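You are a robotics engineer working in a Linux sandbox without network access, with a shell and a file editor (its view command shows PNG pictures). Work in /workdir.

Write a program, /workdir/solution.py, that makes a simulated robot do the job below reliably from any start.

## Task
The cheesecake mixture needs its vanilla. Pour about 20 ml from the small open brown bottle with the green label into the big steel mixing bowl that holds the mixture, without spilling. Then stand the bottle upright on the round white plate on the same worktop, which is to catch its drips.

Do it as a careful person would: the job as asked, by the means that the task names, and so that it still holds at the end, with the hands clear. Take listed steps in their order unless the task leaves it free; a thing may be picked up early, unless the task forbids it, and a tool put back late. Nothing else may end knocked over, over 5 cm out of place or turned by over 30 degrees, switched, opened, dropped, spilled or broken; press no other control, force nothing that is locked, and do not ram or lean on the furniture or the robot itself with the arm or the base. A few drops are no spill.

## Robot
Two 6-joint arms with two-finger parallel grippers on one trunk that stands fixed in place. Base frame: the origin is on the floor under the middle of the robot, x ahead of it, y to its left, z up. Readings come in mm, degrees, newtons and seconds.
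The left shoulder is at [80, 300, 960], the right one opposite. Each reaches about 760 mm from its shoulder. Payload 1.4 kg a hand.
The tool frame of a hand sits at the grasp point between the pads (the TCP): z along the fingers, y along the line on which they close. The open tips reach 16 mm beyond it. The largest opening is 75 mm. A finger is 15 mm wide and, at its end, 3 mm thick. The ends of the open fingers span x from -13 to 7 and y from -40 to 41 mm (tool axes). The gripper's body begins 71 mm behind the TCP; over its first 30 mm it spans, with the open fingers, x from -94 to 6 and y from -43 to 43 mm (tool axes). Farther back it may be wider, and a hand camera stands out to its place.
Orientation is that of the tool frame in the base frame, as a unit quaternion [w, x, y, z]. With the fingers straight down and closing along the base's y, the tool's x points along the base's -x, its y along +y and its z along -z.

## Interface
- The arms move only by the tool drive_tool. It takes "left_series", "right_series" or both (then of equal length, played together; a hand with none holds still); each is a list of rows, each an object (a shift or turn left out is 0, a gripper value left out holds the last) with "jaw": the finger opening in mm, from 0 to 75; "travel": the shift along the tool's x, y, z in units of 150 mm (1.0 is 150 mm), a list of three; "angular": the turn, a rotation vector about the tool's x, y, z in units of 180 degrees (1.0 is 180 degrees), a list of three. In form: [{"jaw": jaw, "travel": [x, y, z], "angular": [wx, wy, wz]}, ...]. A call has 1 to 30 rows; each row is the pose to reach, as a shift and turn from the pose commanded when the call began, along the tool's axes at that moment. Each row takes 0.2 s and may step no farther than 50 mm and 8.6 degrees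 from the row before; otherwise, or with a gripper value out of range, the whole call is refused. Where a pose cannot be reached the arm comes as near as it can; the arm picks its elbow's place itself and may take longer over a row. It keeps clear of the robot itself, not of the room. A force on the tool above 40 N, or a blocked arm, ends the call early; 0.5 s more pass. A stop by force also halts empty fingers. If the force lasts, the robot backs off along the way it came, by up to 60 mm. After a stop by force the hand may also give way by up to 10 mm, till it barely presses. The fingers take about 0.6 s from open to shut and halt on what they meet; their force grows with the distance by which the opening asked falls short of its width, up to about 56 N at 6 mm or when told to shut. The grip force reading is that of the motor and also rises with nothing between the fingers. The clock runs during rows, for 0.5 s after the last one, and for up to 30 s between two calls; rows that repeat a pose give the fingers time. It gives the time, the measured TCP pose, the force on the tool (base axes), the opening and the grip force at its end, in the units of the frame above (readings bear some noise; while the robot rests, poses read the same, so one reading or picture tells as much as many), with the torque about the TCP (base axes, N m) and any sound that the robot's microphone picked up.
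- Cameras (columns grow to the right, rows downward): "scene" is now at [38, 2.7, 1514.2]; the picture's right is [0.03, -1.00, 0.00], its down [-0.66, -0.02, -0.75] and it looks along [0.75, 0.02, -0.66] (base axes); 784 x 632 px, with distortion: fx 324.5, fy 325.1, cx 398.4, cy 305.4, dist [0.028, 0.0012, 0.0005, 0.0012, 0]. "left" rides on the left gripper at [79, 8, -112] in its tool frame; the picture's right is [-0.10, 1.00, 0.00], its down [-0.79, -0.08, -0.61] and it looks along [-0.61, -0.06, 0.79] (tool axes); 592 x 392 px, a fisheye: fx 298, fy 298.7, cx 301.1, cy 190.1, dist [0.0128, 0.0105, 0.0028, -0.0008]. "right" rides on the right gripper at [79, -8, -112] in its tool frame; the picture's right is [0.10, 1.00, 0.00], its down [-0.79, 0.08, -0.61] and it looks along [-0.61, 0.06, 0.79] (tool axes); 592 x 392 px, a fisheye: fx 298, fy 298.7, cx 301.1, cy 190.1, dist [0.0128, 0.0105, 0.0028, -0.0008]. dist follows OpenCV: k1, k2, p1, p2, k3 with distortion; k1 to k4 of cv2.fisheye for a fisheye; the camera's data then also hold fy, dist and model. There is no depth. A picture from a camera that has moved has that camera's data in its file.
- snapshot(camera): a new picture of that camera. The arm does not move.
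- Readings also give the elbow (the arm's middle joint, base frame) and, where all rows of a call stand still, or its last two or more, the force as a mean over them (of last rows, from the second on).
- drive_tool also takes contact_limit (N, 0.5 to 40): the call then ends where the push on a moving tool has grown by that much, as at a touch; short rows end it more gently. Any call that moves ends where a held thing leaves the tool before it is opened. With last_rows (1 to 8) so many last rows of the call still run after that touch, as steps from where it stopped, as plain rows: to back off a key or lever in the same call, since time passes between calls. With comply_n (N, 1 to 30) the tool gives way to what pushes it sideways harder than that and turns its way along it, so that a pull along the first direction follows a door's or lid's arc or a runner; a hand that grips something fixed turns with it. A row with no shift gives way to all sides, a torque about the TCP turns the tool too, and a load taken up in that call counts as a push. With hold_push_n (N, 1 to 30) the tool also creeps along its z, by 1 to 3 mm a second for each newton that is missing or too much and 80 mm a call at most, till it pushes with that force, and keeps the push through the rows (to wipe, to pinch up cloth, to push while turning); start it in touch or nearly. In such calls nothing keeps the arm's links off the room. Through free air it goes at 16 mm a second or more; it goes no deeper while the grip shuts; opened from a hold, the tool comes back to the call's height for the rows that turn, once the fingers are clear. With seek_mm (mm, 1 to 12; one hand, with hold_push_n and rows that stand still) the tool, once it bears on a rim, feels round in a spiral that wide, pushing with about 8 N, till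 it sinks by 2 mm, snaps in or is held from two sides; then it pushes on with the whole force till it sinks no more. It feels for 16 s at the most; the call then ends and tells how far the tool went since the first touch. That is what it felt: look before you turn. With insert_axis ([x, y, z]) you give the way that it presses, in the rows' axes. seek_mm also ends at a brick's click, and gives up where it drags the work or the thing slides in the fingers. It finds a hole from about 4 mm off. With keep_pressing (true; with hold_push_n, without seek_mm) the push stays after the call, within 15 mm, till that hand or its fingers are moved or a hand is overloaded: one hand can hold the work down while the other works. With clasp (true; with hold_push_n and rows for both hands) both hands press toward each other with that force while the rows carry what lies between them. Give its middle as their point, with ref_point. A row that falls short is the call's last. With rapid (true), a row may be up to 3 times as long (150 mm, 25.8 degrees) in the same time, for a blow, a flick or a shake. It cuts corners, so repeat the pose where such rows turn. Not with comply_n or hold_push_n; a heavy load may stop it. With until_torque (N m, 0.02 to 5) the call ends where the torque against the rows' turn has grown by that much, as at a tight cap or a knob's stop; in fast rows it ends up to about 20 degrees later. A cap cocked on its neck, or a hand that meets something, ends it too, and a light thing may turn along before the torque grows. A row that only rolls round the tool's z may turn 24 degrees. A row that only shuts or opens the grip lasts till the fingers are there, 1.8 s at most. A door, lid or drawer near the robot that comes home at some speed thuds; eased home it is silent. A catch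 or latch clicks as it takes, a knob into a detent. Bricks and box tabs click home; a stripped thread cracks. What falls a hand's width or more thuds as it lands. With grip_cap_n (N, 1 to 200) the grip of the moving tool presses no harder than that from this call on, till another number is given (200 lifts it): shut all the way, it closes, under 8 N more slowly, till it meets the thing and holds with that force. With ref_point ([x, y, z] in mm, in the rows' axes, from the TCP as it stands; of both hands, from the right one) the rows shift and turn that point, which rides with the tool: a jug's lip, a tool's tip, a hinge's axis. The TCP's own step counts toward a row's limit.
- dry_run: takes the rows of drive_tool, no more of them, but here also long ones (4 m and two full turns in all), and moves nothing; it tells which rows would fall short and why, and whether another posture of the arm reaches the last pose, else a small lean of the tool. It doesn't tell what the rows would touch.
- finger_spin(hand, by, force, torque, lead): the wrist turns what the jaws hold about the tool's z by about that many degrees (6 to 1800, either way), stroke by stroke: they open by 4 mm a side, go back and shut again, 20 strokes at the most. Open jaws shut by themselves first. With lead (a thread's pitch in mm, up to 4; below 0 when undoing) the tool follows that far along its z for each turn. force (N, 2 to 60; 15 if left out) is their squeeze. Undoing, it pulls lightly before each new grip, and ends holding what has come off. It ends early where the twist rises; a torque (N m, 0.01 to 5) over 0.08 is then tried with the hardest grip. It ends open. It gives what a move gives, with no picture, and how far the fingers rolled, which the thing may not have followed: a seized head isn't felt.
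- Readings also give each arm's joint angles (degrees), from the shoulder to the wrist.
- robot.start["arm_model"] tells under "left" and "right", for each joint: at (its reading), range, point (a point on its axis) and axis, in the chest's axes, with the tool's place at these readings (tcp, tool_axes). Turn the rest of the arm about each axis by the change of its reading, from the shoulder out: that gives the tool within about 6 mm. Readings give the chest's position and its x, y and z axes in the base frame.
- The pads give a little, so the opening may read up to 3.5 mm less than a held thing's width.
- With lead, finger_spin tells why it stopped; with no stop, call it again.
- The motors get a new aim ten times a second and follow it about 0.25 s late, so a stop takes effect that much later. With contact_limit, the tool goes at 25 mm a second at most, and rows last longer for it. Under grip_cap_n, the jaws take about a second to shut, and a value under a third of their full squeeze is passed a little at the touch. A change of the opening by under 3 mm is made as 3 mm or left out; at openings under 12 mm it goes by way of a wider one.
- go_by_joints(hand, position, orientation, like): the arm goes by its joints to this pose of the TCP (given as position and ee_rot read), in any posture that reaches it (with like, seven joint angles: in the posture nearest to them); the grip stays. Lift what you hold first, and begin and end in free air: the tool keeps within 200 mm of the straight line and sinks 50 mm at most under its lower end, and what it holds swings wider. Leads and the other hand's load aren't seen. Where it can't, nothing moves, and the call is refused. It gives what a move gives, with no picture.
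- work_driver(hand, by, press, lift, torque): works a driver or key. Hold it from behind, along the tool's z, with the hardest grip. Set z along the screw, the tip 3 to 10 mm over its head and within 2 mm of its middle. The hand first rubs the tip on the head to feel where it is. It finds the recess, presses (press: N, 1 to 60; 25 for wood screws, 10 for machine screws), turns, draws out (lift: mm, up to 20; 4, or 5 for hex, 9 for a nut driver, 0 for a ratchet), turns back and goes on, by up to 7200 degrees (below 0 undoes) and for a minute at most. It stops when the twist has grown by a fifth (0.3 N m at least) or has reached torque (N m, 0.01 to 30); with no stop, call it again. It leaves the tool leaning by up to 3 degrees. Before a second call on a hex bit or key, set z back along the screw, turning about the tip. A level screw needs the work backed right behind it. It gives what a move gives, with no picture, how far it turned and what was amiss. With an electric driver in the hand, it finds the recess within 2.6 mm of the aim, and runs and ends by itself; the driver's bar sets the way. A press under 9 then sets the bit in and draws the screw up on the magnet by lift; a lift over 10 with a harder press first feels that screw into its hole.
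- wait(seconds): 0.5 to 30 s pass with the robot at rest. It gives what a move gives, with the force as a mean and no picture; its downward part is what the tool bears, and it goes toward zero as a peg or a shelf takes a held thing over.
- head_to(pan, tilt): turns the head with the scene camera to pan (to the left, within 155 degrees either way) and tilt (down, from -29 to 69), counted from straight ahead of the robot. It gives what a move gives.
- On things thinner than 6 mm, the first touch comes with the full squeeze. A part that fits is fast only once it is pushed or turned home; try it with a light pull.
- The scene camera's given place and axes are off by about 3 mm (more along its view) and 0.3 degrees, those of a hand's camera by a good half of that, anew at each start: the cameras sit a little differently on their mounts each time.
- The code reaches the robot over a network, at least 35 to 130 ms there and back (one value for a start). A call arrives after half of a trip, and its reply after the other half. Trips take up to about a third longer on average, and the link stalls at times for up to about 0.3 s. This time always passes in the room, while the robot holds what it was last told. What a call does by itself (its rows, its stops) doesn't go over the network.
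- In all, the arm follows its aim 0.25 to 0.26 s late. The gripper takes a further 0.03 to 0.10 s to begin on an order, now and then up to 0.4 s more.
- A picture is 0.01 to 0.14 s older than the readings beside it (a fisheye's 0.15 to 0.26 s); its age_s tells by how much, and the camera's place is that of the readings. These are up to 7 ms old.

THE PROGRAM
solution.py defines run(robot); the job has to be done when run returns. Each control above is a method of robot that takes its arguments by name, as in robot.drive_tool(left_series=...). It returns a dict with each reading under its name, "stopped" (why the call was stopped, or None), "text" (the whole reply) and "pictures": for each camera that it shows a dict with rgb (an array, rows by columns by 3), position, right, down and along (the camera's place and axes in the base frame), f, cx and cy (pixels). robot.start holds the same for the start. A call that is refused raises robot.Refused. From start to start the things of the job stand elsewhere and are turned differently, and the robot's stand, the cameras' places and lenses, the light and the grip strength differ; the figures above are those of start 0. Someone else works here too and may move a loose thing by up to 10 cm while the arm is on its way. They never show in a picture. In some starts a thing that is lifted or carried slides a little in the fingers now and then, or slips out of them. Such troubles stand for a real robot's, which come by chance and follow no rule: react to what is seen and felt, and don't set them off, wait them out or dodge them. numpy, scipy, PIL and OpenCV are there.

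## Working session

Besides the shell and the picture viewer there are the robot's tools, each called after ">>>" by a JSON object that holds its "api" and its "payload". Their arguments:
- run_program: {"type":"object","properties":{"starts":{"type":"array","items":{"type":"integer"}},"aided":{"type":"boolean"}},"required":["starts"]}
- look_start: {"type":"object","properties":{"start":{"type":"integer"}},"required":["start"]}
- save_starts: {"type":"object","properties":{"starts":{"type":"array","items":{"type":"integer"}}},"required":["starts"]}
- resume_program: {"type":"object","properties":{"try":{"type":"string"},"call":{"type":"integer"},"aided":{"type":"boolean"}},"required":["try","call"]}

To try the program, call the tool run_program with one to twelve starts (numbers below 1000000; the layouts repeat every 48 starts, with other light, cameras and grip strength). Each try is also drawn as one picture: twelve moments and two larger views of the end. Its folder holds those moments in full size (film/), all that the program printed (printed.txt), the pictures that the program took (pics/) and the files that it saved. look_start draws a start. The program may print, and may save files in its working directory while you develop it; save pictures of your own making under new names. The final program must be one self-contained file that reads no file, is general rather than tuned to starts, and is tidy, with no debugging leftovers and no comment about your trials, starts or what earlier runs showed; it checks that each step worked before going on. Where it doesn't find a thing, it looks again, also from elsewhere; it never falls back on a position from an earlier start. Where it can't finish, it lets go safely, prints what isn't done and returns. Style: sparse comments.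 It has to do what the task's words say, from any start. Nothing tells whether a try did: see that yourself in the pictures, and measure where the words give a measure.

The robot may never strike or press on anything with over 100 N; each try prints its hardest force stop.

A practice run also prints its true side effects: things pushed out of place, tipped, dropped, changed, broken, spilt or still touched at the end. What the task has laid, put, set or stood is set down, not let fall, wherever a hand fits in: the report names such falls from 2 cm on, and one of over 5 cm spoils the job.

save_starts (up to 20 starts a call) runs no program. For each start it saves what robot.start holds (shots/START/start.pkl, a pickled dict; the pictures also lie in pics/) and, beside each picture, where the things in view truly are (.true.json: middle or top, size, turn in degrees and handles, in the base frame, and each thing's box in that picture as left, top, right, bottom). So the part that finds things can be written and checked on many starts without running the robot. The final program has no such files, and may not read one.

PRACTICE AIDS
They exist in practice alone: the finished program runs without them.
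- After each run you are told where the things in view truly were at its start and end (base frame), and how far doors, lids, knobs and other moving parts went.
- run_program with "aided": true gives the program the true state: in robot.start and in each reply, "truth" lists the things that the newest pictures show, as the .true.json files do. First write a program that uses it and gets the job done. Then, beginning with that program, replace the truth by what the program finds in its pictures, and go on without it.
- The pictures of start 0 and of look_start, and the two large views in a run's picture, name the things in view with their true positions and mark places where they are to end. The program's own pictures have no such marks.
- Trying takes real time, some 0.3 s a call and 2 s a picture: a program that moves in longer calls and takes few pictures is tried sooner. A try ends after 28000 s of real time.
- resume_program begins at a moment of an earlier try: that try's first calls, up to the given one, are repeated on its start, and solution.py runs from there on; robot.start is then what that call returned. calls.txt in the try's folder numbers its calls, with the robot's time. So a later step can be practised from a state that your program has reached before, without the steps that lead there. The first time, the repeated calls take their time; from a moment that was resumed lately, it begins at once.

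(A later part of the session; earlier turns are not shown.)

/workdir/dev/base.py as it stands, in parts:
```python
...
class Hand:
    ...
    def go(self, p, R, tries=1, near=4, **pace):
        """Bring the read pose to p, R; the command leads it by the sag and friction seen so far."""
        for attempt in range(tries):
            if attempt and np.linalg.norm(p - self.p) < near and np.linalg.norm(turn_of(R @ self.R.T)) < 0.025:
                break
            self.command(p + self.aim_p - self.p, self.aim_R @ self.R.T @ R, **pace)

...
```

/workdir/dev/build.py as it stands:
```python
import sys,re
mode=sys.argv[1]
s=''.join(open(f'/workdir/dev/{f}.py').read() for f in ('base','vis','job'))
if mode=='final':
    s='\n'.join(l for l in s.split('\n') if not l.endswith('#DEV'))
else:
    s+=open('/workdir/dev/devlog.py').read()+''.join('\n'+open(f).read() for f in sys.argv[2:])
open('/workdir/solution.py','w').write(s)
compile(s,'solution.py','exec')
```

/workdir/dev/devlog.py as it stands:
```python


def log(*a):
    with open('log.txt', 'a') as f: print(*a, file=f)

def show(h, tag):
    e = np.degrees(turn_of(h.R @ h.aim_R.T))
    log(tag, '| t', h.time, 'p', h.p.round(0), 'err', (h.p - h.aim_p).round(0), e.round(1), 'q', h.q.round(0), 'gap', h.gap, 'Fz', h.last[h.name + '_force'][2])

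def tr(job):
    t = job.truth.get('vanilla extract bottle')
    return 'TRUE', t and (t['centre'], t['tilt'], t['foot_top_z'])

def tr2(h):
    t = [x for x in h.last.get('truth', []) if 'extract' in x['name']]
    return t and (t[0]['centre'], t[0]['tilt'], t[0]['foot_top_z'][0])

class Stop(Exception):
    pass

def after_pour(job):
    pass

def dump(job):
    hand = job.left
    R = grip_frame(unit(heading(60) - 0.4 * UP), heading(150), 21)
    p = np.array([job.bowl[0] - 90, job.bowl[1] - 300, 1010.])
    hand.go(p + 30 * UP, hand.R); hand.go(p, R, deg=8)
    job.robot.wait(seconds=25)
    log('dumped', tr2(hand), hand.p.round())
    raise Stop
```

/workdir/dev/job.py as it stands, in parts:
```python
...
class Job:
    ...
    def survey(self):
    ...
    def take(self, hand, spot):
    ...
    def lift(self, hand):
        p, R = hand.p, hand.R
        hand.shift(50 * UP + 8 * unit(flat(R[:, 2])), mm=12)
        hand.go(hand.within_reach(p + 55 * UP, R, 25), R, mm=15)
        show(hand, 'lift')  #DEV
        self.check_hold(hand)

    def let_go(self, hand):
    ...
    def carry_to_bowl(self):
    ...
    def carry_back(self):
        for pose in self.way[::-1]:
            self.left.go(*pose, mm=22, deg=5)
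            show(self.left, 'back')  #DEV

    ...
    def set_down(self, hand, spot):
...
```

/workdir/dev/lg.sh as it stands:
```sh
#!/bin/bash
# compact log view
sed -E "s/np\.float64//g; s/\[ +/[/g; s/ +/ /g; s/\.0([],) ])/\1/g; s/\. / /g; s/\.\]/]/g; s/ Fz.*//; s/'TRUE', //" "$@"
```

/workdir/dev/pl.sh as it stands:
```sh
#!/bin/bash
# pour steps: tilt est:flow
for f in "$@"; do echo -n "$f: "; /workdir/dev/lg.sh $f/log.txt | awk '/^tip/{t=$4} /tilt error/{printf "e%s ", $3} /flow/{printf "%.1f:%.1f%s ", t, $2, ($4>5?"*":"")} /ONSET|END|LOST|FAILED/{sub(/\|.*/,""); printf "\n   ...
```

>>> {"api": "run_program", "payload": {"starts": [1,2,3,8,9,12,20,43,56], "aided": true}}

```text
start 1: the program ran to its end; ended at 127 s after 146 calls; force stops 0; side effects: vanilla bottle tipped; spilled 49 ml or g; vanilla bottle is still touched; something was spilt; picture: runs/013_start1/film.png
truly, at the start (base frame, mm): vanilla extract bottle middle [549.0, 106.0, 962.0], turned -88.0 degrees; steel mixing bowl middle [685.0, 266.0, 973.0], turned -45.0 degrees; side plate middle [697.0, -187.0, 910.0], turned 126.0 degrees; hand mixer middle [463.0, 361.0, 1002.0], turned -26.0 degrees; beater middle [563.0, 294.0, 1057.0], turned 64.0 degrees; beater middle [579.0, 326.0, 1057.0], turned 64.0 degrees; front left ring key middle [678.0, 162.0, 903.0], slid to -0.0 (shut 0.0, open 2.0); back left ring key middle [697.0, 144.0, 903.0], slid to -0.0 (shut 0.0, open 2.0); front right ring key middle [715.0, 125.0, 903.0], slid to -0.0 (shut 0.0, open 2.0); back right ring key middle [733.0, 107.0, 903.0], slid to -0.0 (shut 0.0, open 2.0); right pan cupboard door middle [427.0, 321.0, 509.0], turned to 0.0 degrees (shut 0.0, open 92.0); hob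 minus key middle [759.0, 81.0, 903.0], slid to -0.0 (shut 0.0, open 2.0); bamboo chopping board middle [642.0, 542.0, 911.0], turned -47.0 degrees; hob plus key middle [779.0, 61.0, 903.0], slid to -0.0 (shut 0.0, open 2.0); strawberry middle [617.0, 589.0, 941.0], turned -25.0 degrees; top baking drawer middle [799.0, -170.0, 756.0], slid to 0.0 (shut 0.0, open 380.0)
truly, at the end (base frame, mm): vanilla extract bottle middle [618.0, -48.0, 979.0], turned 43.0 degrees; steel mixing bowl middle [685.0, 266.0, 973.0], turned -45.0 degrees; side plate middle [697.0, -187.0, 910.0], turned 126.0 degrees; hob minus key middle [759.0, 81.0, 903.0], slid to -0.0 (shut 0.0, open 2.0); back right ring key middle [733.0, 107.0, 903.0], slid to -0.0 (shut 0.0, open 2.0); hob plus key middle [779.0, 61.0, 903.0], slid to -0.0 (shut 0.0, open 2.0); front right ring key middle [715.0, 125.0, 903.0], slid to -0.0 (shut 0.0, open 2.0); back left ring key middle [697.0, 144.0, 903.0], slid to -0.0 (shut 0.0, open 2.0); hob power key middle [805.0, 35.0, 903.0], slid to -0.0 (shut 0.0, open 2.0); black bottle cap middle [820.0, -113.0, 908.0], turned -45.0 degrees; front left ring key middle [678.0, 162.0, 903.0], slid to -0.0 (shut 0.0, open 2.0); top baking drawer middle [799.0, -170.0, 756.0], slid to 0.0 (shut 0.0, open 380.0); mixer cord middle [881.0, 151.0, 909.0]; beater middle [563.0, 294.0, 1057.0], turned 64.0 degrees; beater middle [579.0, 326.0, 1057.0], turned 64.0 degrees; measuring cup middle [1026.0, -100.0, 928.0], turned -80.0 degrees
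truly, parts that move: front left ring key slides from 0 (shut) to 2 (open) mm: -0 at the start, -0 to -0 on the way, -0 at the end; back left ring key slides from 0 (shut) to 2 (open) mm: -0 at the start, -0 to -0 on the way, -0 at the end; front right ring key slides from 0 (shut) to 2 (open) mm: -0 at the start, -0 to -0 on the way, -0 at the end; back right ring key slides from 0 (shut) to 2 (open) mm: -0 at the start, -0 to -0 on the way, -0 at the end; right pan cupboard door turns from 0 (shut) to 92 (open) degrees: 0 at the start, 0 to 0 on the way, 0 at the end; hob minus key slides from 0 (shut) to 2 (open) mm: -0 at the start, -0 to -0 on the way, -0 at the end; hob plus key slides from 0 (shut) to 2 (open) mm: -0 at the start, -0 to -0 on the way, -0 at the end; top baking drawer slides from 0 (shut) to 380 (open) mm: 0 at the start, 0 to 0 on the way, 0 at the end

start 2: the program ran to its end; ended at 144 s after 160 calls; force stops 0; side effects: vanilla bottle tipped; spilled 41 ml or g; vanilla bottle is still touched; something was spilt; picture: runs/013_start2/film.png
truly, at the start (base frame, mm): vanilla extract bottle middle [581.0, 60.0, 962.0], turned -159.0 degrees; steel mixing bowl middle [685.0, 266.0, 973.0], turned -45.0 degrees; side plate middle [706.0, -228.0, 910.0], turned -146.0 degrees; hand mixer middle [463.0, 361.0, 1002.0], turned -26.0 degrees; beater middle [563.0, 294.0, 1057.0], turned 64.0 degrees; beater middle [579.0, 326.0, 1057.0], turned 64.0 degrees; front left ring key middle [678.0, 162.0, 903.0], slid to -0.0 (shut 0.0, open 2.0); back left ring key middle [697.0, 144.0, 903.0], slid to -0.0 (shut 0.0, open 2.0); front right ring key middle [715.0, 125.0, 903.0], slid to -0.0 (shut 0.0, open 2.0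); right pan cupboard door middle [427.0, 321.0, 509.0], turned to 0.0 degrees (shut 0.0, open 92.0); bamboo chopping board middle [642.0, 542.0, 911.0], turned -47.0 degrees; strawberry middle [617.0, 589.0, 941.0], turned -25.0 degrees; top baking drawer middle [799.0, -170.0, 756.0], slid to 0.0 (shut 0.0, open 380.0)
truly, at the end (base frame, mm): vanilla extract bottle middle [570.0, -33.0, 1021.0], turned 152.0 degrees; steel mixing bowl middle [685.0, 266.0, 973.0], turned -45.0 degrees; side plate middle [706.0, -228.0, 910.0], turned -146.0 degrees; front right ring key middle [715.0, 125.0, 903.0], slid to -0.0 (shut 0.0, open 2.0); back right ring key middle [733.0, 107.0, 903.0], slid to -0.0 (shut 0.0, open 2.0); back left ring key middle [697.0, 144.0, 903.0], slid to -0.0 (shut 0.0, open 2.0); hob minus key middle [759.0, 81.0, 903.0], slid to -0.0 (shut 0.0, open 2.0); front left ring key middle [678.0, 162.0, 903.0], slid to -0.0 (shut 0.0, open 2.0); hob plus key middle [779.0, 61.0, 903.0], slid to -0.0 (shut 0.0, open 2.0); hob power key middle [805.0, 35.0, 903.0], slid to -0.0 (shut 0.0, open 2.0); black bottle cap middle [820.0, -113.0, 908.0], turned -45.0 degrees; beater middle [563.0, 294.0, 1057.0], turned 64.0 degrees; beater middle [579.0, 326.0, 1057.0], turned 64.0 degrees; top baking drawer middle [799.0, -170.0, 756.0], slid to 0.0 (shut 0.0, open 380.0); mixer cord middle [881.0, 151.0, 909.0]; hand mixer middle [463.0, 361.0, 1002.0], turned -26.0 degrees
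truly, parts that move: front left ring key slides from 0 (shut) to 2 (open) mm: -0 at the start, -0 to -0 on the way, -0 at the end; back left ring key slides from 0 (shut) to 2 (open) mm: -0 at the start, -0 to -0 on the way, -0 at the end; front right ring key slides from 0 (shut) to 2 (open) mm: -0 at the start, -0 to -0 on the way, -0 at the end; right pan cupboard door turns from 0 (shut) to 92 (open) degrees: 0 at the start, 0 to 0 on the way, 0 at the end; top baking drawer slides from 0 (shut) to 380 (open) mm: 0 at the start, 0 to 0 on the way, 0 at the end; back right ring key slides from 0 (shut) to 2 (open) mm: -0 at the start, -0 to -0 on the way, -0 at the end; hob minus key slides from 0 (shut) to 2 (open) mm: -0 at the start, -0 to -0 on the way, -0 at the end; hob plus key slides from 0 (shut) to 2 (open) mm: -0 at the start, -0 to -0 on the way, -0 at the end
the bottle slipped from the fingers; looking again

start 3: the program ran to its end; ended at 129 s after 322 calls; force stops 0; side effects: vanilla bottle tipped; vanilla bottle is still touched; picture: runs/013_start3/film.png
truly, at the start (base frame, mm): vanilla extract bottle middle [648.0, -40.0, 962.0], turned 86.0 degrees; steel mixing bowl middle [649.0, 231.0, 973.0], turned -45.0 degrees; side plate middle [614.0, -225.0, 910.0], turned -42.0 degrees; mixer speed switch middle [368.0, 355.0, 1014.0], slid to -0.0 (shut 0.0, open 21.0); hand mixer middle [428.0, 326.0, 1002.0], turned -26.0 degrees; beater middle [528.0, 258.0, 1057.0], turned 64.0 degrees; beater middle [543.0, 291.0, 1057.0], turned 64.0 degrees; front left ring key middle [643.0, 127.0, 903.0], slid to -0.0 (shut 0.0, open 2.0); right pan cupboard door middle [391.0, 286.0, 509.0], turned to 0.0 degrees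 (shut 0.0, open 92.0); back left ring key middle [661.0, 108.0, 903.0], slid to -0.0 (shut 0.0, open 2.0); top baking drawer middle [764.0, -205.0, 756.0], slid to 0.0 (shut 0.0, open 380.0); bamboo chopping board middle [607.0, 507.0, 911.0], turned -47.0 degrees; front right ring key middle [680.0, 90.0, 903.0], slid to -0.0 (shut 0.0, open 2.0); black bottle cap middle [785.0, -148.0, 908.0], turned -45.0 degrees; strawberry middle [582.0, 554.0, 941.0], turned -25.0 degrees; back right ring key middle [698.0, 71.0, 903.0], slid to -0.0 (shut 0.0, open 2.0)
truly, at the end (base frame, mm): vanilla extract bottle middle [628.0, 104.0, 1187.0], turned -145.0 degrees; steel mixing bowl middle [649.0, 231.0, 973.0], turned -45.0 degrees; side plate middle [614.0, -225.0, 910.0], turned -42.0 degrees; beater middle [528.0, 258.0, 1057.0], turned 64.0 degrees; beater middle [543.0, 291.0, 1057.0], turned 64.0 degrees; front left ring key middle [643.0, 127.0, 903.0], slid to -0.0 (shut 0.0, open 2.0); back left ring key middle [661.0, 108.0, 903.0], slid to -0.0 (shut 0.0, open 2.0); front right ring key middle [680.0, 90.0, 903.0], slid to -0.0 (shut 0.0, open 2.0); back right ring key middle [698.0, 71.0, 903.0], slid to -0.0 (shut 0.0, open 2.0); hob minus key middle [724.0, 45.0, 903.0], slid to -0.0 (shut 0.0, open 2.0); hob plus key middle [744.0, 25.0, 903.0], slid to -0.0 (shut 0.0, open 2.0); hob power key middle [770.0, -1.0, 903.0], slid to -0.0 (shut 0.0, open 2.0); hand mixer middle [428.0, 326.0, 1002.0], turned -26.0 degrees; mixer cord middle [846.0, 116.0, 909.0]; beater eject button middle [373.0, 352.0, 1062.0], slid to -0.0 (shut 0.0, open 5.0); mixer speed switch middle [368.0, 355.0, 1014.0], slid to -0.0 (shut 0.0, open 21.0)
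truly, parts that move: mixer speed switch slides from 0 (shut) to 21 (open) mm: -0 at the start, -0 to -0 on the way, -0 at the end; front left ring key slides from 0 (shut) to 2 (open) mm: -0 at the start, -0 to -0 on the way, -0 at the end; right pan cupboard door turns from 0 (shut) to 92 (open) degrees: 0 at the start, 0 to 0 on the way, 0 at the end; back left ring key slides from 0 (shut) to 2 (open) mm: -0 at the start, -0 to -0 on the way, -0 at the end; top baking drawer slides from 0 (shut) to 380 (open) mm: 0 at the start, 0 to 0 on the way, 0 at the end; front right ring key slides from 0 (shut) to 2 (open) mm: -0 at the start, -0 to -0 on the way, -0 at the end; back right ring key slides from 0 (shut) to 2 (open) mm: -0 at the start, -0 to -0 on the way, -0 at the end; hob minus key slides from 0 (shut) to 2 (open) mm: -0 at the start, -0 to -0 on the way, -0 at the end
FAILED nothing was seen to run from the bottle

start 8: the program ran to its end; ended at 36 s after 36 calls; force stops 0; side effects: vanilla bottle tipped; spilled 31 ml or g; vanilla bottle was dropped, not set down; something was spilt; picture: runs/013_start8/film.png
truly, at the start (base frame, mm): vanilla extract bottle middle [540.0, -59.0, 962.0], turned -81.0 degrees; steel mixing bowl middle [649.0, 231.0, 973.0], turned -45.0 degrees; side plate middle [638.0, -232.0, 910.0], turned 125.0 degrees; mixer speed switch middle [368.0, 355.0, 1014.0], slid to -0.0 (shut 0.0, open 21.0); hand mixer middle [428.0, 326.0, 1002.0], turned -26.0 degrees; beater middle [528.0, 258.0, 1057.0], turned 64.0 degrees; beater middle [543.0, 291.0, 1057.0], turned 64.0 degrees; front left ring key middle [643.0, 127.0, 903.0], slid to -0.0 (shut 0.0, open 2.0); back left ring key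 middle [661.0, 108.0, 903.0], slid to -0.0 (shut 0.0, open 2.0); right pan cupboard door middle [391.0, 286.0, 509.0], turned to 0.0 degrees (shut 0.0, open 92.0); top baking drawer middle [764.0, -205.0, 756.0], slid to 0.0 (shut 0.0, open 380.0); bamboo chopping board middle [607.0, 507.0, 911.0], turned -47.0 degrees; front right ring key middle [680.0, 90.0, 903.0], slid to -0.0 (shut 0.0, open 2.0); dessert glass middle [378.0, 653.0, 941.0], turned -45.0 degrees; black bottle cap middle [785.0, -148.0, 908.0], turned -45.0 degrees; strawberry middle [582.0, 554.0, 941.0], turned -25.0 degrees
truly, at the end (base frame, mm): vanilla extract bottle middle [638.0, 26.0, 925.0], turned -34.0 degrees; steel mixing bowl middle [649.0, 231.0, 973.0], turned -45.0 degrees; side plate middle [638.0, -232.0, 910.0], turned 125.0 degrees; mixer speed switch middle [368.0, 355.0, 1014.0], slid to -0.0 (shut 0.0, open 21.0); hand mixer middle [428.0, 326.0, 1002.0], turned -26.0 degrees; beater middle [528.0, 258.0, 1057.0], turned 64.0 degrees; beater middle [543.0, 291.0, 1057.0], turned 64.0 degrees; front left ring key middle [643.0, 127.0, 903.0], slid to -0.0 (shut 0.0, open 2.0); dessert glass middle [378.0, 653.0, 941.0], turned -45.0 degrees; bamboo chopping board middle [607.0, 507.0, 911.0], turned -47.0 degrees; back left ring key middle [661.0, 108.0, 903.0], slid to -0.0 (shut 0.0, open 2.0); strawberry middle [582.0, 554.0, 941.0], turned -25.0 degrees; front right ring key middle [680.0, 90.0, 903.0], slid to -0.0 (shut 0.0, open 2.0)
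truly, parts that move: mixer speed switch slides from 0 (shut) to 21 (open) mm: -0 at the start, -0 to -0 on the way, -0 at the end; front left ring key slides from 0 (shut) to 2 (open) mm: -0 at the start, -0 to -0 on the way, -0 at the end; back left ring key slides from 0 (shut) to 2 (open) mm: -0 at the start, -0 to -0 on the way, -0 at the end; right pan cupboard door turns from 0 (shut) to 92 (open) degrees: 0 at the start, 0 to 0 on the way, 0 at the end; top baking drawer slides from 0 (shut) to 380 (open) mm: 0 at the start, 0 to 0 on the way, 0 at the end; front right ring key slides from 0 (shut) to 2 (open) mm: -0 at the start, -0 to -0 on the way, -0 at the end; back right ring key slides from 0 (shut) to 2 (open) mm: -0 at the start, -0 to -0 on the way, -0 at the end; hob minus key slides from 0 (shut) to 2 (open) mm: -0 at the start, -0 to -0 on the way, -0 at the end
the bottle slipped from the fingers; looking again
FAILED the bottle was not found

start 9: the program ran to its end; ended at 133 s after 159 calls; force stops 0; side effects: vanilla bottle tipped; spilled 47 ml or g; vanilla bottle is still touched; something was spilt; picture: runs/013_start9/film.png
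truly, at the start (base frame, mm): vanilla extract bottle middle [586.0, -47.0, 962.0], turned 159.0 degrees; steel mixing bowl middle [685.0, 266.0, 973.0], turned -45.0 degrees; side plate middle [668.0, -209.0, 910.0], turned 130.0 degrees; hand mixer middle [463.0, 361.0, 1002.0], turned -26.0 degrees; beater middle [563.0, 294.0, 1057.0], turned 64.0 degrees; beater middle [579.0, 326.0, 1057.0], turned 64.0 degrees; front left ring key middle [678.0, 162.0, 903.0], slid to -0.0 (shut 0.0, open 2.0); back left ring key middle [697.0, 144.0, 903.0], slid to -0.0 (shut 0.0, open 2.0); front right ring key middle [715.0, 125.0, 903.0], slid to -0.0 (shut 0.0, open 2.0); back right ring key middle [733.0, 107.0, 903.0], slid to -0.0 (shut 0.0, open 2.0); right pan cupboard door middle [427.0, 321.0, 509.0], turned to 0.0 degrees (shut 0.0, open 92.0); hob minus key middle [759.0, 81.0, 903.0], slid to -0.0 (shut 0.0, open 2.0); bamboo chopping board middle [642.0, 542.0, 911.0], turned -47.0 degrees; hob plus key middle [779.0, 61.0, 903.0], slid to -0.0 (shut 0.0, open 2.0); strawberry middle [617.0, 589.0, 941.0], turned -25.0 degrees; top baking drawer middle [799.0, -170.0, 756.0], slid to 0.0 (shut 0.0, open 380.0)
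truly, at the end (base frame, mm): vanilla extract bottle middle [594.0, -41.0, 1037.0], turned 146.0 degrees; steel mixing bowl middle [685.0, 266.0, 973.0], turned -45.0 degrees; side plate middle [668.0, -209.0, 910.0], turned 130.0 degrees; back right ring key middle [733.0, 107.0, 903.0], slid to -0.0 (shut 0.0, open 2.0); front right ring key middle [715.0, 125.0, 903.0], slid to -0.0 (shut 0.0, open 2.0); hob minus key middle [759.0, 81.0, 903.0], slid to -0.0 (shut 0.0, open 2.0); back left ring key middle [697.0, 144.0, 903.0], slid to -0.0 (shut 0.0, open 2.0); hob plus key middle [779.0, 61.0, 903.0], slid to -0.0 (shut 0.0, open 2.0); front left ring key middle [678.0, 162.0, 903.0], slid to -0.0 (shut 0.0, open 2.0); hob power key middle [805.0, 35.0, 903.0], slid to -0.0 (shut 0.0, open 2.0); black bottle cap middle [820.0, -113.0, 908.0], turned -45.0 degrees; beater middle [563.0, 294.0, 1057.0], turned 64.0 degrees; beater middle [579.0, 326.0, 1057.0], turned 64.0 degrees; mixer cord middle [881.0, 151.0, 909.0]; top baking drawer middle [799.0, -170.0, 756.0], slid to 0.0 (shut 0.0, open 380.0); hand mixer middle [463.0, 361.0, 1002.0], turned -26.0 degrees
truly, parts that move: front left ring key slides from 0 (shut) to 2 (open) mm: -0 at the start, -0 to -0 on the way, -0 at the end; back left ring key slides from 0 (shut) to 2 (open) mm: -0 at the start, -0 to -0 on the way, -0 at the end; front right ring key slides from 0 (shut) to 2 (open) mm: -0 at the start, -0 to -0 on the way, -0 at the end; back right ring key slides from 0 (shut) to 2 (open) mm: -0 at the start, -0 to -0 on the way, -0 at the end; right pan cupboard door turns from 0 (shut) to 92 (open) degrees: 0 at the start, 0 to 0 on the way, 0 at the end; hob minus key slides from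 0 (shut) to 2 (open) mm: -0 at the start, -0 to -0 on the way, -0 at the end; hob plus key slides from 0 (shut) to 2 (open) mm: -0 at the start, -0 to -0 on the way, -0 at the end; top baking drawer slides from 0 (shut) to 380 (open) mm: 0 at the start, 0 to 0 on the way, 0 at the end

start 12: the program ran to its end; ended at 121 s after 155 calls; force stops 0; side effects: vanilla bottle tipped; spilled 31 ml or g; vanilla bottle is still touched; something was spilt; picture: runs/013_start12/film.png
truly, at the start (base frame, mm): vanilla extract bottle middle [563.0, 55.0, 962.0], turned 173.0 degrees; steel mixing bowl middle [720.0, 302.0, 973.0], turned -45.0 degrees; side plate middle [692.0, -132.0, 910.0], turned -152.0 degrees; mixer speed switch middle [438.0, 425.0, 1014.0], slid to -0.0 (shut 0.0, open 21.0); hand mixer middle [498.0, 397.0, 1002.0], turned -26.0 degrees; beater eject button middle [444.0, 423.0, 1062.0], slid to -0.0 (shut 0.0, open 5.0); beater middle [599.0, 329.0, 1057.0], turned 64.0 degrees; beater middle [614.0, 361.0, 1057.0], turned 64.0 degrees; right pan cupboard door middle [462.0, 357.0, 509.0], turned to 0.0 degrees (shut 0.0, open 92.0); front left ring key middle [713.0, 197.0, 903.0], slid to -0.0 (shut 0.0, open 2.0); back left ring key middle [732.0, 179.0, 903.0], slid to -0.0 (shut 0.0, open 2.0); dessert glass middle [449.0, 723.0, 941.0], turned -45.0 degrees
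truly, at the end (base frame, mm): vanilla extract bottle middle [636.0, 3.0, 1017.0], turned 144.0 degrees; steel mixing bowl middle [720.0, 302.0, 973.0], turned -45.0 degrees; side plate middle [692.0, -132.0, 910.0], turned -152.0 degrees; back right ring key middle [769.0, 142.0, 903.0], slid to -0.0 (shut 0.0, open 2.0); front right ring key middle [750.0, 161.0, 903.0], slid to -0.0 (shut 0.0, open 2.0); hob minus key middle [795.0, 116.0, 903.0], slid to -0.0 (shut 0.0, open 2.0); back left ring key middle [732.0, 179.0, 903.0], slid to -0.0 (shut 0.0, open 2.0); hob plus key middle [815.0, 96.0, 903.0], slid to -0.0 (shut 0.0, open 2.0); front left ring key middle [713.0, 197.0, 903.0], slid to -0.0 (shut 0.0, open 2.0); hob power key middle [841.0, 70.0, 903.0], slid to -0.0 (shut 0.0, open 2.0); black bottle cap middle [856.0, -78.0, 908.0], turned -45.0 degrees; beater middle [599.0, 329.0, 1057.0], turned 64.0 degrees; beater middle [614.0, 361.0, 1057.0], turned 64.0 degrees; mixer cord middle [916.0, 187.0, 909.0]; top baking drawer middle [835.0, -134.0, 756.0], slid to 0.0 (shut 0.0, open 380.0); hand mixer middle [498.0, 397.0, 1002.0], turned -26.0 degrees
truly, parts that move: mixer speed switch slides from 0 (shut) to 21 (open) mm: -0 at the start, -0 to -0 on the way, -0 at the end; beater eject button slides from 0 (shut) to 5 (open) mm: -0 at the start, -0 to -0 on the way, -0 at the end; right pan cupboard door turns from 0 (shut) to 92 (open) degrees: 0 at the start, 0 to 0 on the way, 0 at the end; front left ring key slides from 0 (shut) to 2 (open) mm: -0 at the start, -0 to -0 on the way, -0 at the end; back left ring key slides from 0 (shut) to 2 (open) mm: -0 at the start, -0 to -0 on the way, -0 at the end; front right ring key slides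 from 0 (shut) to 2 (open) mm: -0 at the start, -0 to -0 on the way, -0 at the end; back right ring key slides from 0 (shut) to 2 (open) mm: -0 at the start, -0 to -0 on the way, -0 at the end; hob minus key slides from 0 (shut) to 2 (open) mm: -0 at the start, -0 to -0 on the way, -0 at the end

start 20: the program ran to its end; ended at 117 s after 146 calls; force stops 0; side effects: vanilla bottle tipped; spilled 37 ml or g; vanilla bottle is still touched; something was spilt; picture: runs/013_start20/film.png
truly, at the start (base frame, mm): vanilla extract bottle middle [508.0, 127.0, 962.0], turned -21.0 degrees; steel mixing bowl middle [649.0, 302.0, 973.0], turned -45.0 degrees; side plate middle [571.0, -61.0, 910.0], turned 22.0 degrees; mixer speed switch middle [368.0, 425.0, 1014.0], slid to -0.0 (shut 0.0, open 21.0); hand mixer middle [428.0, 397.0, 1002.0], turned -26.0 degrees; beater middle [528.0, 329.0, 1057.0], turned 64.0 degrees; beater middle [543.0, 361.0, 1057.0], turned 64.0 degrees; front left ring key middle [643.0, 197.0, 903.0], slid to -0.0 (shut 0.0, open 2.0); back left ring key middle [661.0, 179.0, 903.0], slid to -0.0 (shut 0.0, open 2.0); right pan cupboard door middle [391.0, 357.0, 509.0], turned to 0.0 degrees (shut 0.0, open 92.0); front right ring key middle [680.0, 161.0, 903.0], slid to -0.0 (shut 0.0, open 2.0); bamboo chopping board middle [607.0, 577.0, 911.0], turned -47.0 degrees; back right ring key middle [698.0, 142.0, 903.0], slid to -0.0 (shut 0.0, open 2.0); top baking drawer middle [764.0, -134.0, 756.0], slid to 0.0 (shut 0.0, open 380.0); strawberry middle [582.0, 624.0, 941.0], turned -25.0 degrees; black bottle cap middle [785.0, -78.0, 908.0], turned -45.0 degrees
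truly, at the end (base frame, mm): vanilla extract bottle middle [572.0, -8.0, 998.0], turned -21.0 degrees; steel mixing bowl middle [649.0, 302.0, 973.0], turned -45.0 degrees; side plate middle [571.0, -61.0, 910.0], turned 22.0 degrees; back right ring key middle [698.0, 142.0, 903.0], slid to -0.0 (shut 0.0, open 2.0); hob minus key middle [724.0, 116.0, 903.0], slid to -0.0 (shut 0.0, open 2.0); front right ring key middle [680.0, 161.0, 903.0], slid to -0.0 (shut 0.0, open 2.0); hob plus key middle [744.0, 96.0, 903.0], slid to -0.0 (shut 0.0, open 2.0); back left ring key middle [661.0, 179.0, 903.0], slid to -0.0 (shut 0.0, open 2.0); hob power key middle [770.0, 70.0, 903.0], slid to -0.0 (shut 0.0, open 2.0); front left ring key middle [643.0, 197.0, 903.0], slid to -0.0 (shut 0.0, open 2.0); black bottle cap middle [785.0, -78.0, 908.0], turned -45.0 degrees; beater middle [528.0, 329.0, 1057.0], turned 64.0 degrees; top baking drawer middle [764.0, -134.0, 756.0], slid to 0.0 (shut 0.0, open 380.0); mixer cord middle [846.0, 187.0, 909.0]; beater middle [543.0, 361.0, 1057.0], turned 64.0 degrees; hand mixer middle [428.0, 397.0, 1002.0], turned -26.0 degrees
truly, parts that move: mixer speed switch slides from 0 (shut) to 21 (open) mm: -0 at the start, -0 to -0 on the way, -0 at the end; front left ring key slides from 0 (shut) to 2 (open) mm: -0 at the start, -0 to -0 on the way, -0 at the end; back left ring key slides from 0 (shut) to 2 (open) mm: -0 at the start, -0 to -0 on the way, -0 at the end; right pan cupboard door turns from 0 (shut) to 92 (open) degrees: 0 at the start, 0 to 0 on the way, 0 at the end; front right ring key slides from 0 (shut) to 2 (open) mm: -0 at the start, -0 to -0 on the way, -0 at the end; back right ring key slides from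 0 (shut) to 2 (open) mm: -0 at the start, -0 to -0 on the way, -0 at the end; top baking drawer slides from 0 (shut) to 380 (open) mm: 0 at the start, 0 to 0 on the way, 0 at the end; hob minus key slides from 0 (shut) to 2 (open) mm: -0 at the start, -0 to -0 on the way, -0 at the end

start 43: the program ran to its end; ended at 118 s after 124 calls; force stops 0; side effects: vanilla bottle tipped; spilled 56 ml or g; vanilla bottle is still touched; something was spilt; picture: runs/013_start43/film.png
truly, at the start (base frame, mm): vanilla extract bottle middle [667.0, 1.0, 962.0], turned -100.0 degrees; steel mixing bowl middle [685.0, 266.0, 973.0], turned -45.0 degrees; side plate middle [704.0, -246.0, 910.0], turned 30.0 degrees; hand mixer middle [463.0, 361.0, 1002.0], turned -26.0 degrees; beater middle [563.0, 294.0, 1057.0], turned 64.0 degrees; beater middle [579.0, 326.0, 1057.0], turned 64.0 degrees; front left ring key middle [678.0, 162.0, 903.0], slid to -0.0 (shut 0.0, open 2.0); back left ring key middle [697.0, 144.0, 903.0], slid to -0.0 (shut 0.0, open 2.0); front right ring key middle [715.0, 125.0, 903.0], slid to -0.0 (shut 0.0, open 2.0); back right ring key middle [733.0, 107.0, 903.0], slid to -0.0 (shut 0.0, open 2.0); right pan cupboard door middle [427.0, 321.0, 509.0], turned to 0.0 degrees (shut 0.0, open 92.0); hob minus key middle [759.0, 81.0, 903.0], slid to -0.0 (shut 0.0, open 2.0); bamboo chopping board middle [642.0, 542.0, 911.0], turned -47.0 degrees; hob plus key middle [779.0, 61.0, 903.0], slid to -0.0 (shut 0.0, open 2.0); strawberry middle [617.0, 589.0, 941.0], turned -25.0 degrees; top baking drawer middle [799.0, -170.0, 756.0], slid to 0.0 (shut 0.0, open 380.0)
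truly, at the end (base frame, mm): vanilla extract bottle middle [607.0, -40.0, 1015.0], turned 26.0 degrees; steel mixing bowl middle [685.0, 266.0, 973.0], turned -45.0 degrees; side plate middle [704.0, -246.0, 910.0], turned 30.0 degrees; back right ring key middle [733.0, 107.0, 903.0], slid to -0.0 (shut 0.0, open 2.0); hob minus key middle [759.0, 81.0, 903.0], slid to -0.0 (shut 0.0, open 2.0); front right ring key middle [715.0, 125.0, 903.0], slid to -0.0 (shut 0.0, open 2.0); hob plus key middle [779.0, 61.0, 903.0], slid to -0.0 (shut 0.0, open 2.0); back left ring key middle [697.0, 144.0, 903.0], slid to -0.0 (shut 0.0, open 2.0); hob power key middle [805.0, 35.0, 903.0], slid to -0.0 (shut 0.0, open 2.0); front left ring key middle [678.0, 162.0, 903.0], slid to -0.0 (shut 0.0, open 2.0); black bottle cap middle [820.0, -113.0, 908.0], turned -45.0 degrees; beater middle [563.0, 294.0, 1057.0], turned 64.0 degrees; mixer cord middle [881.0, 151.0, 909.0]; top baking drawer middle [799.0, -170.0, 756.0], slid to 0.0 (shut 0.0, open 380.0); beater middle [579.0, 326.0, 1057.0], turned 64.0 degrees; hand mixer middle [463.0, 361.0, 1002.0], turned -26.0 degrees
truly, parts that move: front left ring key slides from 0 (shut) to 2 (open) mm: -0 at the start, -0 to -0 on the way, -0 at the end; back left ring key slides from 0 (shut) to 2 (open) mm: -0 at the start, -0 to -0 on the way, -0 at the end; front right ring key slides from 0 (shut) to 2 (open) mm: -0 at the start, -0 to -0 on the way, -0 at the end; back right ring key slides from 0 (shut) to 2 (open) mm: -0 at the start, -0 to -0 on the way, -0 at the end; right pan cupboard door turns from 0 (shut) to 92 (open) degrees: 0 at the start, 0 to 0 on the way, 0 at the end; hob minus key slides from 0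 (shut) to 2 (open) mm: -0 at the start, -0 to -0 on the way, -0 at the end; hob plus key slides from 0 (shut) to 2 (open) mm: -0 at the start, -0 to -0 on the way, -0 at the end; top baking drawer slides from 0 (shut) to 380 (open) mm: 0 at the start, 0 to 0 on the way, 0 at the end

start 56: the program ran to its end; ended at 115 s after 86 calls; force stops 0; side effects: vanilla bottle tipped; spilled 30 ml or g; something was spilt; picture: runs/013_start56/film.png
truly, at the start (base frame, mm): vanilla extract bottle middle [540.0, -59.0, 962.0], turned -81.0 degrees; steel mixing bowl middle [649.0, 231.0, 973.0], turned -45.0 degrees; side plate middle [638.0, -232.0, 910.0], turned 125.0 degrees; mixer speed switch middle [368.0, 355.0, 1014.0], slid to -0.0 (shut 0.0, open 21.0); hand mixer middle [428.0, 326.0, 1002.0], turned -26.0 degrees; beater middle [528.0, 258.0, 1057.0], turned 64.0 degrees; beater middle [543.0, 291.0, 1057.0], turned 64.0 degrees; front left ring key middle [643.0, 127.0, 903.0], slid to -0.0 (shut 0.0, open 2.0); back left ring key middle [661.0, 108.0, 903.0], slid to -0.0 (shut 0.0, open 2.0); right pan cupboard door middle [391.0, 286.0, 509.0], turned to 0.0 degrees (shut 0.0, open 92.0); top baking drawer middle [764.0, -205.0, 756.0], slid to 0.0 (shut 0.0, open 380.0); bamboo chopping board middle [607.0, 507.0, 911.0], turned -47.0 degrees; front right ring key middle [680.0, 90.0, 903.0], slid to -0.0 (shut 0.0, open 2.0); dessert glass middle [378.0, 653.0, 941.0], turned -45.0 degrees; black bottle cap middle [785.0, -148.0, 908.0], turned -45.0 degrees; strawberry middle [582.0, 554.0, 941.0], turned -25.0 degrees
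truly, at the end (base frame, mm): vanilla extract bottle middle [664.0, -50.0, 925.0], turned -83.0 degrees; steel mixing bowl middle [649.0, 231.0, 973.0], turned -45.0 degrees; side plate middle [638.0, -232.0, 910.0], turned 125.0 degrees; mixer speed switch middle [368.0, 355.0, 1014.0], slid to -0.0 (shut 0.0, open 21.0); hand mixer middle [428.0, 326.0, 1002.0], turned -26.0 degrees; beater middle [528.0, 258.0, 1057.0], turned 64.0 degrees; beater middle [543.0, 291.0, 1057.0], turned 64.0 degrees; front left ring key middle [643.0, 127.0, 903.0], slid to -0.0 (shut 0.0, open 2.0); bamboo chopping board middle [607.0, 507.0, 911.0], turned -47.0 degrees; back left ring key middle [661.0, 108.0, 903.0], slid to -0.0 (shut 0.0, open 2.0); dessert glass middle [378.0, 653.0, 941.0], turned -45.0 degrees; strawberry middle [582.0, 554.0, 941.0], turned -25.0 degrees; front right ring key middle [680.0, 90.0, 903.0], slid to -0.0 (shut 0.0, open 2.0); back right ring key middle [698.0, 71.0, 903.0], slid to -0.0 (shut 0.0, open 2.0)
truly, parts that move: mixer speed switch slides from 0 (shut) to 21 (open) mm: -0 at the start, -0 to -0 on the way, -0 at the end; front left ring key slides from 0 (shut) to 2 (open) mm: -0 at the start, -0 to -0 on the way, -0 at the end; back left ring key slides from 0 (shut) to 2 (open) mm: -0 at the start, -0 to -0 on the way, -0 at the end; right pan cupboard door turns from 0 (shut) to 92 (open) degrees: 0 at the start, 0 to 0 on the way, 0 at the end; top baking drawer slides from 0 (shut) to 380 (open) mm: 0 at the start, 0 to 0 on the way, 0 at the end; front right ring key slides from 0 (shut) to 2 (open) mm: -0 at the start, -0 to -0 on the way, -0 at the end; back right ring key slides from 0 (shut) to 2 (open) mm: -0 at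 the start, -0 to -0 on the way, -0 at the end; hob minus key slides from 0 (shut) to 2 (open) mm: -0 at the start, -0 to -0 on the way, -0 at the end
the bottle slipped from the fingers; looking again
the bottle slipped from the fingers; looking again
the bottle is no longer where it stood; looking again
the bottle is no longer where it stood; looking again
the bottle is no longer where it stood; looking again
the bottle is no longer where it stood; looking again
the bottle is no longer where it stood; looking again
the bottle is no longer where it stood; looking again
the bottle is no longer where it stood; looking again
the bottle is no longer where it stood; looking again
FAILED the bottle kept getting away
```

```bash
cd /workdir
dev/pl.sh runs/013_start{1,2,3,9,12,20,43} | cut -c1-600; for s in 8 56; do echo == $s;  dev/lg.sh runs/013_start$s/log.txt | grep -v -E "^take|^locate" | head -24| cut -c1-230; done; grep -A1 -B2 ODD runs/013_start2/log.txt runs/012_start2/log.txt -h | dev/lg.sh | cut -c1-200
```

```text
runs/013_start1: e-2.41 e-2.29 e-2.19 e-2.3 e-2.19 79.3:0.3 80.0:0.4 81.6:0.3 82.0:0.6 82.2:0.3 83.0:0.3 83.3:0.4 84.0:0.3 84.2:0.4 85.1:0.6 85.7:0.9 86.2:0.5 86.8:0.9 87.2:0.3 88.2:0.8 88.7:1.1 
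 ONSET 85.39 error -2.29 fill 70.8 89.6:0.4 
 END 89.57 goal 89.47 left 49.4 83.8 
runs/013_start2: 
 LOST the bottle slipped from the fingers e1.8 e2.12 e1.97 e1.93 e2.4 74.9:0.4 76.1:0.3 76.8:0.4 78.2:0.3 78.5:0.4 79.1:0.4 79.8:0.4 80.0:0.7 80.8:0.5 81.4:0.6 82.1:0.4 82.6:1.2 82.9:0.4 83.7:1.2 
 ONSET 82.39 error 1.97 fill 63.5 87.3:1.1 
 END 87.42 goal 87.04 left 41.2 101.9 
runs/013_start3: e3.31 e3.15 e3.38 e3.22 e2.87 73.5:0.3 74.6:0.3 75.5:0.3 76.8:0.4 77.4:0.4 78.0:0.4 78.0:0.5* 79.2:0.4 79.3:0.3 79.7:0.3 80.7:0.4 80.9:0.4 81.5:0.4 82.3:0.8 82.9:0.7 83.3:0.8 83.5:0.6 84.1:0.8 85.1:0.5 85.4:0.7 85.9:0.5 86.7:0.5 87.4:0.6 87.8:0.8 88.4:0.6 89.0:0.3 89.6:0.3 90.2:0.6 90.9:0.3 91.6:0.3 91.6:0.4 92.6:0.5 93.1:0.5 93.5:0.3 94.4:0.6 94.6:0.7 95.2:0.7 95.9:0.7 96.3:0.4 97.1:0.8 97.6:0.5 98.3:0.3 98.3:0.4 99.1:0.3 99.9:0.3 100.3:0.3 
 FAILED nothing was seen to run from the bottle 
runs/013_start9: e1.85 e2.31 e1.39 e1.2 e1.25 75.7:0.4 76.3:0.4 77.5:0.3 78.1:0.4 79.0:0.3 79.8:0.4 79.8:0.3 80.5:0.3 81.2:0.7 81.9:0.3 82.0:0.4 83.0:0.9 83.8:0.6 84.2:0.7 84.6:0.7 85.5:0.8 85.8:0.8 
 ONSET 82.49 error 1.39 fill 66.2 87.2:0.4 
 END 87.2 goal 86.92 left 44.1 91.0 
runs/013_start12: e0.04 e0.14 e-0.1 e-0.2 e-0.45 77.1:0.3 78.1:0.2 78.9:0.2 79.7:0.3 80.4:0.2 81.0:0.2 81.4:0.3 82.4:0.3 82.7:0.2 83.2:0.3 83.5:0.3 84.7:0.3 85.2:0.3 85.5:0.3 86.0:0.3 86.4:0.8 87.2:1.9 
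 ONSET 86.16 error -0.1 fill 54.8 91.8:1.7 
 END 91.78 goal 91.76 left 33.8 80.0 
runs/013_start20: e-0.3 e-0.23 e-0.32 e-0.28 e-0.23 77.3:0.3 78.2:0.3 79.1:0.2 80.3:0.3 80.6:0.3 81.4:0.3 81.9:0.2 82.1:0.2 83.1:0.3 83.7:0.2 84.4:0.2 84.8:0.2 85.1:0.2 85.9:0.9 86.2:0.4 87.0:1.2 
 ONSET 85.48 error -0.28 fill 59.1 90.5:1.2 
 END 90.5 goal 90.58 left 38.3 74.6 
runs/013_start43: e-1.79 e-1.64 e-2.04 e-1.84 e-1.68 78.9:0.2 79.9:0.3 81.0:0.3 81.6:0.3 82.2:0.3 82.8:0.3 83.3:0.3 83.7:0.4 84.2:0.3 84.8:1.1 85.4:1.1* 
 ONSET 84.52 error -1.79 fill 73.0 88.4:0.2 
 END 88.54 goal 88.45 left 51.7 76.2 
== 8
miss [-1.9 -2.5 1.5] 0.1
shut 51 | t 16.8 p [535 -56 969] err [0 1 -8] [0.4 0.8 -0 ] q [37 30 95 -14 89 1] gap 47.1
hold 1.31 h 62 pitch 20.7 lip [-60.6 -0.2 -15 ] read [541 -61 969] (([541, -59, 962], 0, [900, 1024]))
offset [-2 -0 7] vertical [1 0.1]
lift | t 19.6 p [536 -58 1024] err [-3 2 -31] [2.5 3.5 -0.2] q [37 27 86 -1 89 0] gap 47.4
hold 1.24 h 63.6 pitch 21.2 lip [-59.2 2.1 -14.3] read [543 -62 1023] (([541, -61, 1013], 2, [950, 1076]))
way | t 20.6 p [537 -57 1038] err [-2 2 -32] [2.4 3.4 -0 ] q [37 27 84 2 89 0] gap 47.4
ODD ['stopped in row 6 (left hand): the held thing left the tool; the commanded pose is now the measured one']
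LOST the bottle slipped from the fingers | t 22.9 p [616 -24 1114] err [0 0 0] [0 0 0] q [32 33 67 0 104 18] gap 0
backed | t 25.8 p [577 -9 1120] err [3 -0 -8] [0.6 0.7 -0.2] q [34 23 80 -2 104 18] gap 74.7
FAILED the bottle was not found
== 56
miss [-0.3 1.8 -0.1] 0.1
shut 50.8 | t 17.9 p [533 -59 972] err [0 0 -10] [0.8 0.8 -0.1] q [37 30 95 -13 90 1] gap 47.3
hold 1.27 h 61.6 pitch 20.2 lip [-61.1 -2.4 -14.4] read [538 -65 973] (([539, -62, 962], 0, [900, 1024]))
offset [2 -7 11] vertical [0.6 -0.7]
ODD ['stopped in row 1 (left hand): the held thing left the tool; the commanded pose is now the measured one']
LOST the bottle slipped from the fingers | t 20.8 p [536 -61 1014] err [0 0 0] [0 0 0] q [37 28 86 -1 90 1] gap 21.4
backed | t 23.7 p [501 -34 1024] err [1 -1 -4] [0.2 0.3 -0.1] q [37 18 97 -2 90 1] gap 75.1
miss [-1.9 4.4 -2.4] -0.4
shut 51 | t 38.4 p [535 -66 970] err [-1 -2 9] [-0.9 -0.8 0.2] q [38 31 92 -10 90 1] gap 47.3
hold 1.31 h 60.4 pitch 21.9 lip [-61.1 -1.8 -18.5] read [539 -70 971] (([537, -69, 962], 0, [900, 1023]))
offset [3 -7 9] vertical [0.8 -0.4]
lift | t 41.2 p [537 -67 1012] err [-2 1 -25] [2 2.9 0.1] q [38 30 83 2 90 1] gap 47.3
hold 1.27 h 60.1 pitch 23 lip [-60.9 -1.7 -20.2] read [541 -71 1013] (([540, -70, 1001], 2, [938, 1064]))
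way | t 42.2 p [536 -66 1023] err [-3 3 -28] [2.1 3 0.1] q [37 29 81 4 90 0] gap 47.3
ODD ['stopped in row 5 (left hand): the held thing left the tool; the commanded pose is now the measured one']
LOST the bottle slipped from the fingers | t 44.2 p [596 -37 1094] err [0 0 0] [0 0 0] q [33 32 70 2 98 14] gap 0
backed | t 47.1 p [559 -18 1102] err [4 1 -7] [0.5 0.8 -0.3] q [34 22 82 0 98 14] gap 75.1
LOST the bottle is no longer where it stood | t 54.2 p [526 34 1071] err [1 1 4] [-0.6 -0.6 0.5] q [30 37 42 58 90 0] gap 75.1
backed | t 56.1 p [487 57 1075] err [1 1 -6] [0.4 0.9 0.5] q [30 25 59 56 90 0] gap 75.1
LOST the bottle is no longer where it stood | t 62.2 p [527 40 1068] err [2 4 4] [-0.5 -0.6 0.6] q [29 35 45 57 89 0] gap 75.1
backed | t 64.1 p [489 61 1073] err [3 2 -6] [0.4 0.9 0.7] q [29 24 60 54 89 0] gap 75.1
LOST the bottle is no longer where it stood | t 70.2 p [526 36 1072] err [1 2 7] [-0.4 -0.3 0.8] q [29 37 42 59 90 0] gap 75.1
backed | t 72.1 p [488 58 1076] err [2 1 -3] [0.5 1.1 0.7] q [29 25 59 56 90 0] gap 75.1
LOST the bottle is no longer where it stood | t 78.2 p [524 38 1067] err [0 4 2] [-0.4 -0.6 0.8] q [30 35 46 57 90 0] gap 75.1
hold 1.17 h 59.4 pitch 22.6 lip [-60.5 0.8 -22.8] read [593 67 951] (([581, 60, 962], 0, [900, 1024]))
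offset [9 2 -11] vertical [3.8 0.3]
ODD ['stopped in row 5 (left hand): the held thing left the tool; the commanded pose is now the measured one']
LOST the bottle slipped from the fingers | t 17 p [597 68 987] err [0 0 0] [0 0 0] q [30 32 81 8 117 14] gap 21.1
--
hold 1.21 h 61.3 pitch 20.5 lip [-60.1 -3 -18.4] read [594 67 950] (([581, 61, 962], 0, [900, 1024]))
offset [8 4 -12] vertical [5.8 -1.9]
ODD ['stopped in row 5 (left hand): the held thing left the tool; the commanded pose is now the measured one']
LOST the bottle slipped from the fingers | t 16.9 p [597 68 984] err [0 0 0] [0 0 0] q [30 32 81 8 117 14] gap 21.8
--
lift | t 38.6 p [594 69 995] err [-4 1 -27] [1.6 3.7 -0.5] q [30 31 80 10 117 15] gap 47.6
hold 1.21 h 62.3 pitch 21.8 lip [-58.7 -1.6 -19.5] read [598 68 995] (([586, 63, 1005], 1, [942, 1068]))
ODD ['stopped in row 4 (left hand): the held thing left the tool; the commanded pose is now the measured one']
LOST the bottle slipped from the fingers | t 40.8 p [594 -22 1069] err [0 0 0] [0 0 0] q [39 44 44 31 125 19] gap 0
```

```bash
cd /workdir && cat > dev/x_grip.py <<'E'
def run(robot):
    job = Job(robot)
    job.left.pitch, job.left.height, job.left.short = GRIP
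    for hand in (job.left, job.right): hand.go(*hand.rest)
    res = []
    try:
        for k in range(4):
            spot = job.survey(); hand = job.left
            try:
                job.take(hand, spot); job.lift(hand); job.carry_to_bowl(); job.carry_back(); job.set_down(hand, spot)
                res.append('ok')
            except Lost as e:
                show(hand, f'LOST {e}'); log('AFTER', tr2(hand)); res.append(f'lost z{hand.p[2]:.0f} gap{hand.gap:.0f}')
                if tr2(hand) and tr2(hand)[1] > 20: break
            job.let_go(hand)
    except Failed as e: res.append(str(e))
    print(res)
E
echo "GRIP = 30, 42, 0" > /tmp/gp.py; python3 dev/build.py dev dev/x_grip.py /tmp/gp.py
```

```text
(no output)
```

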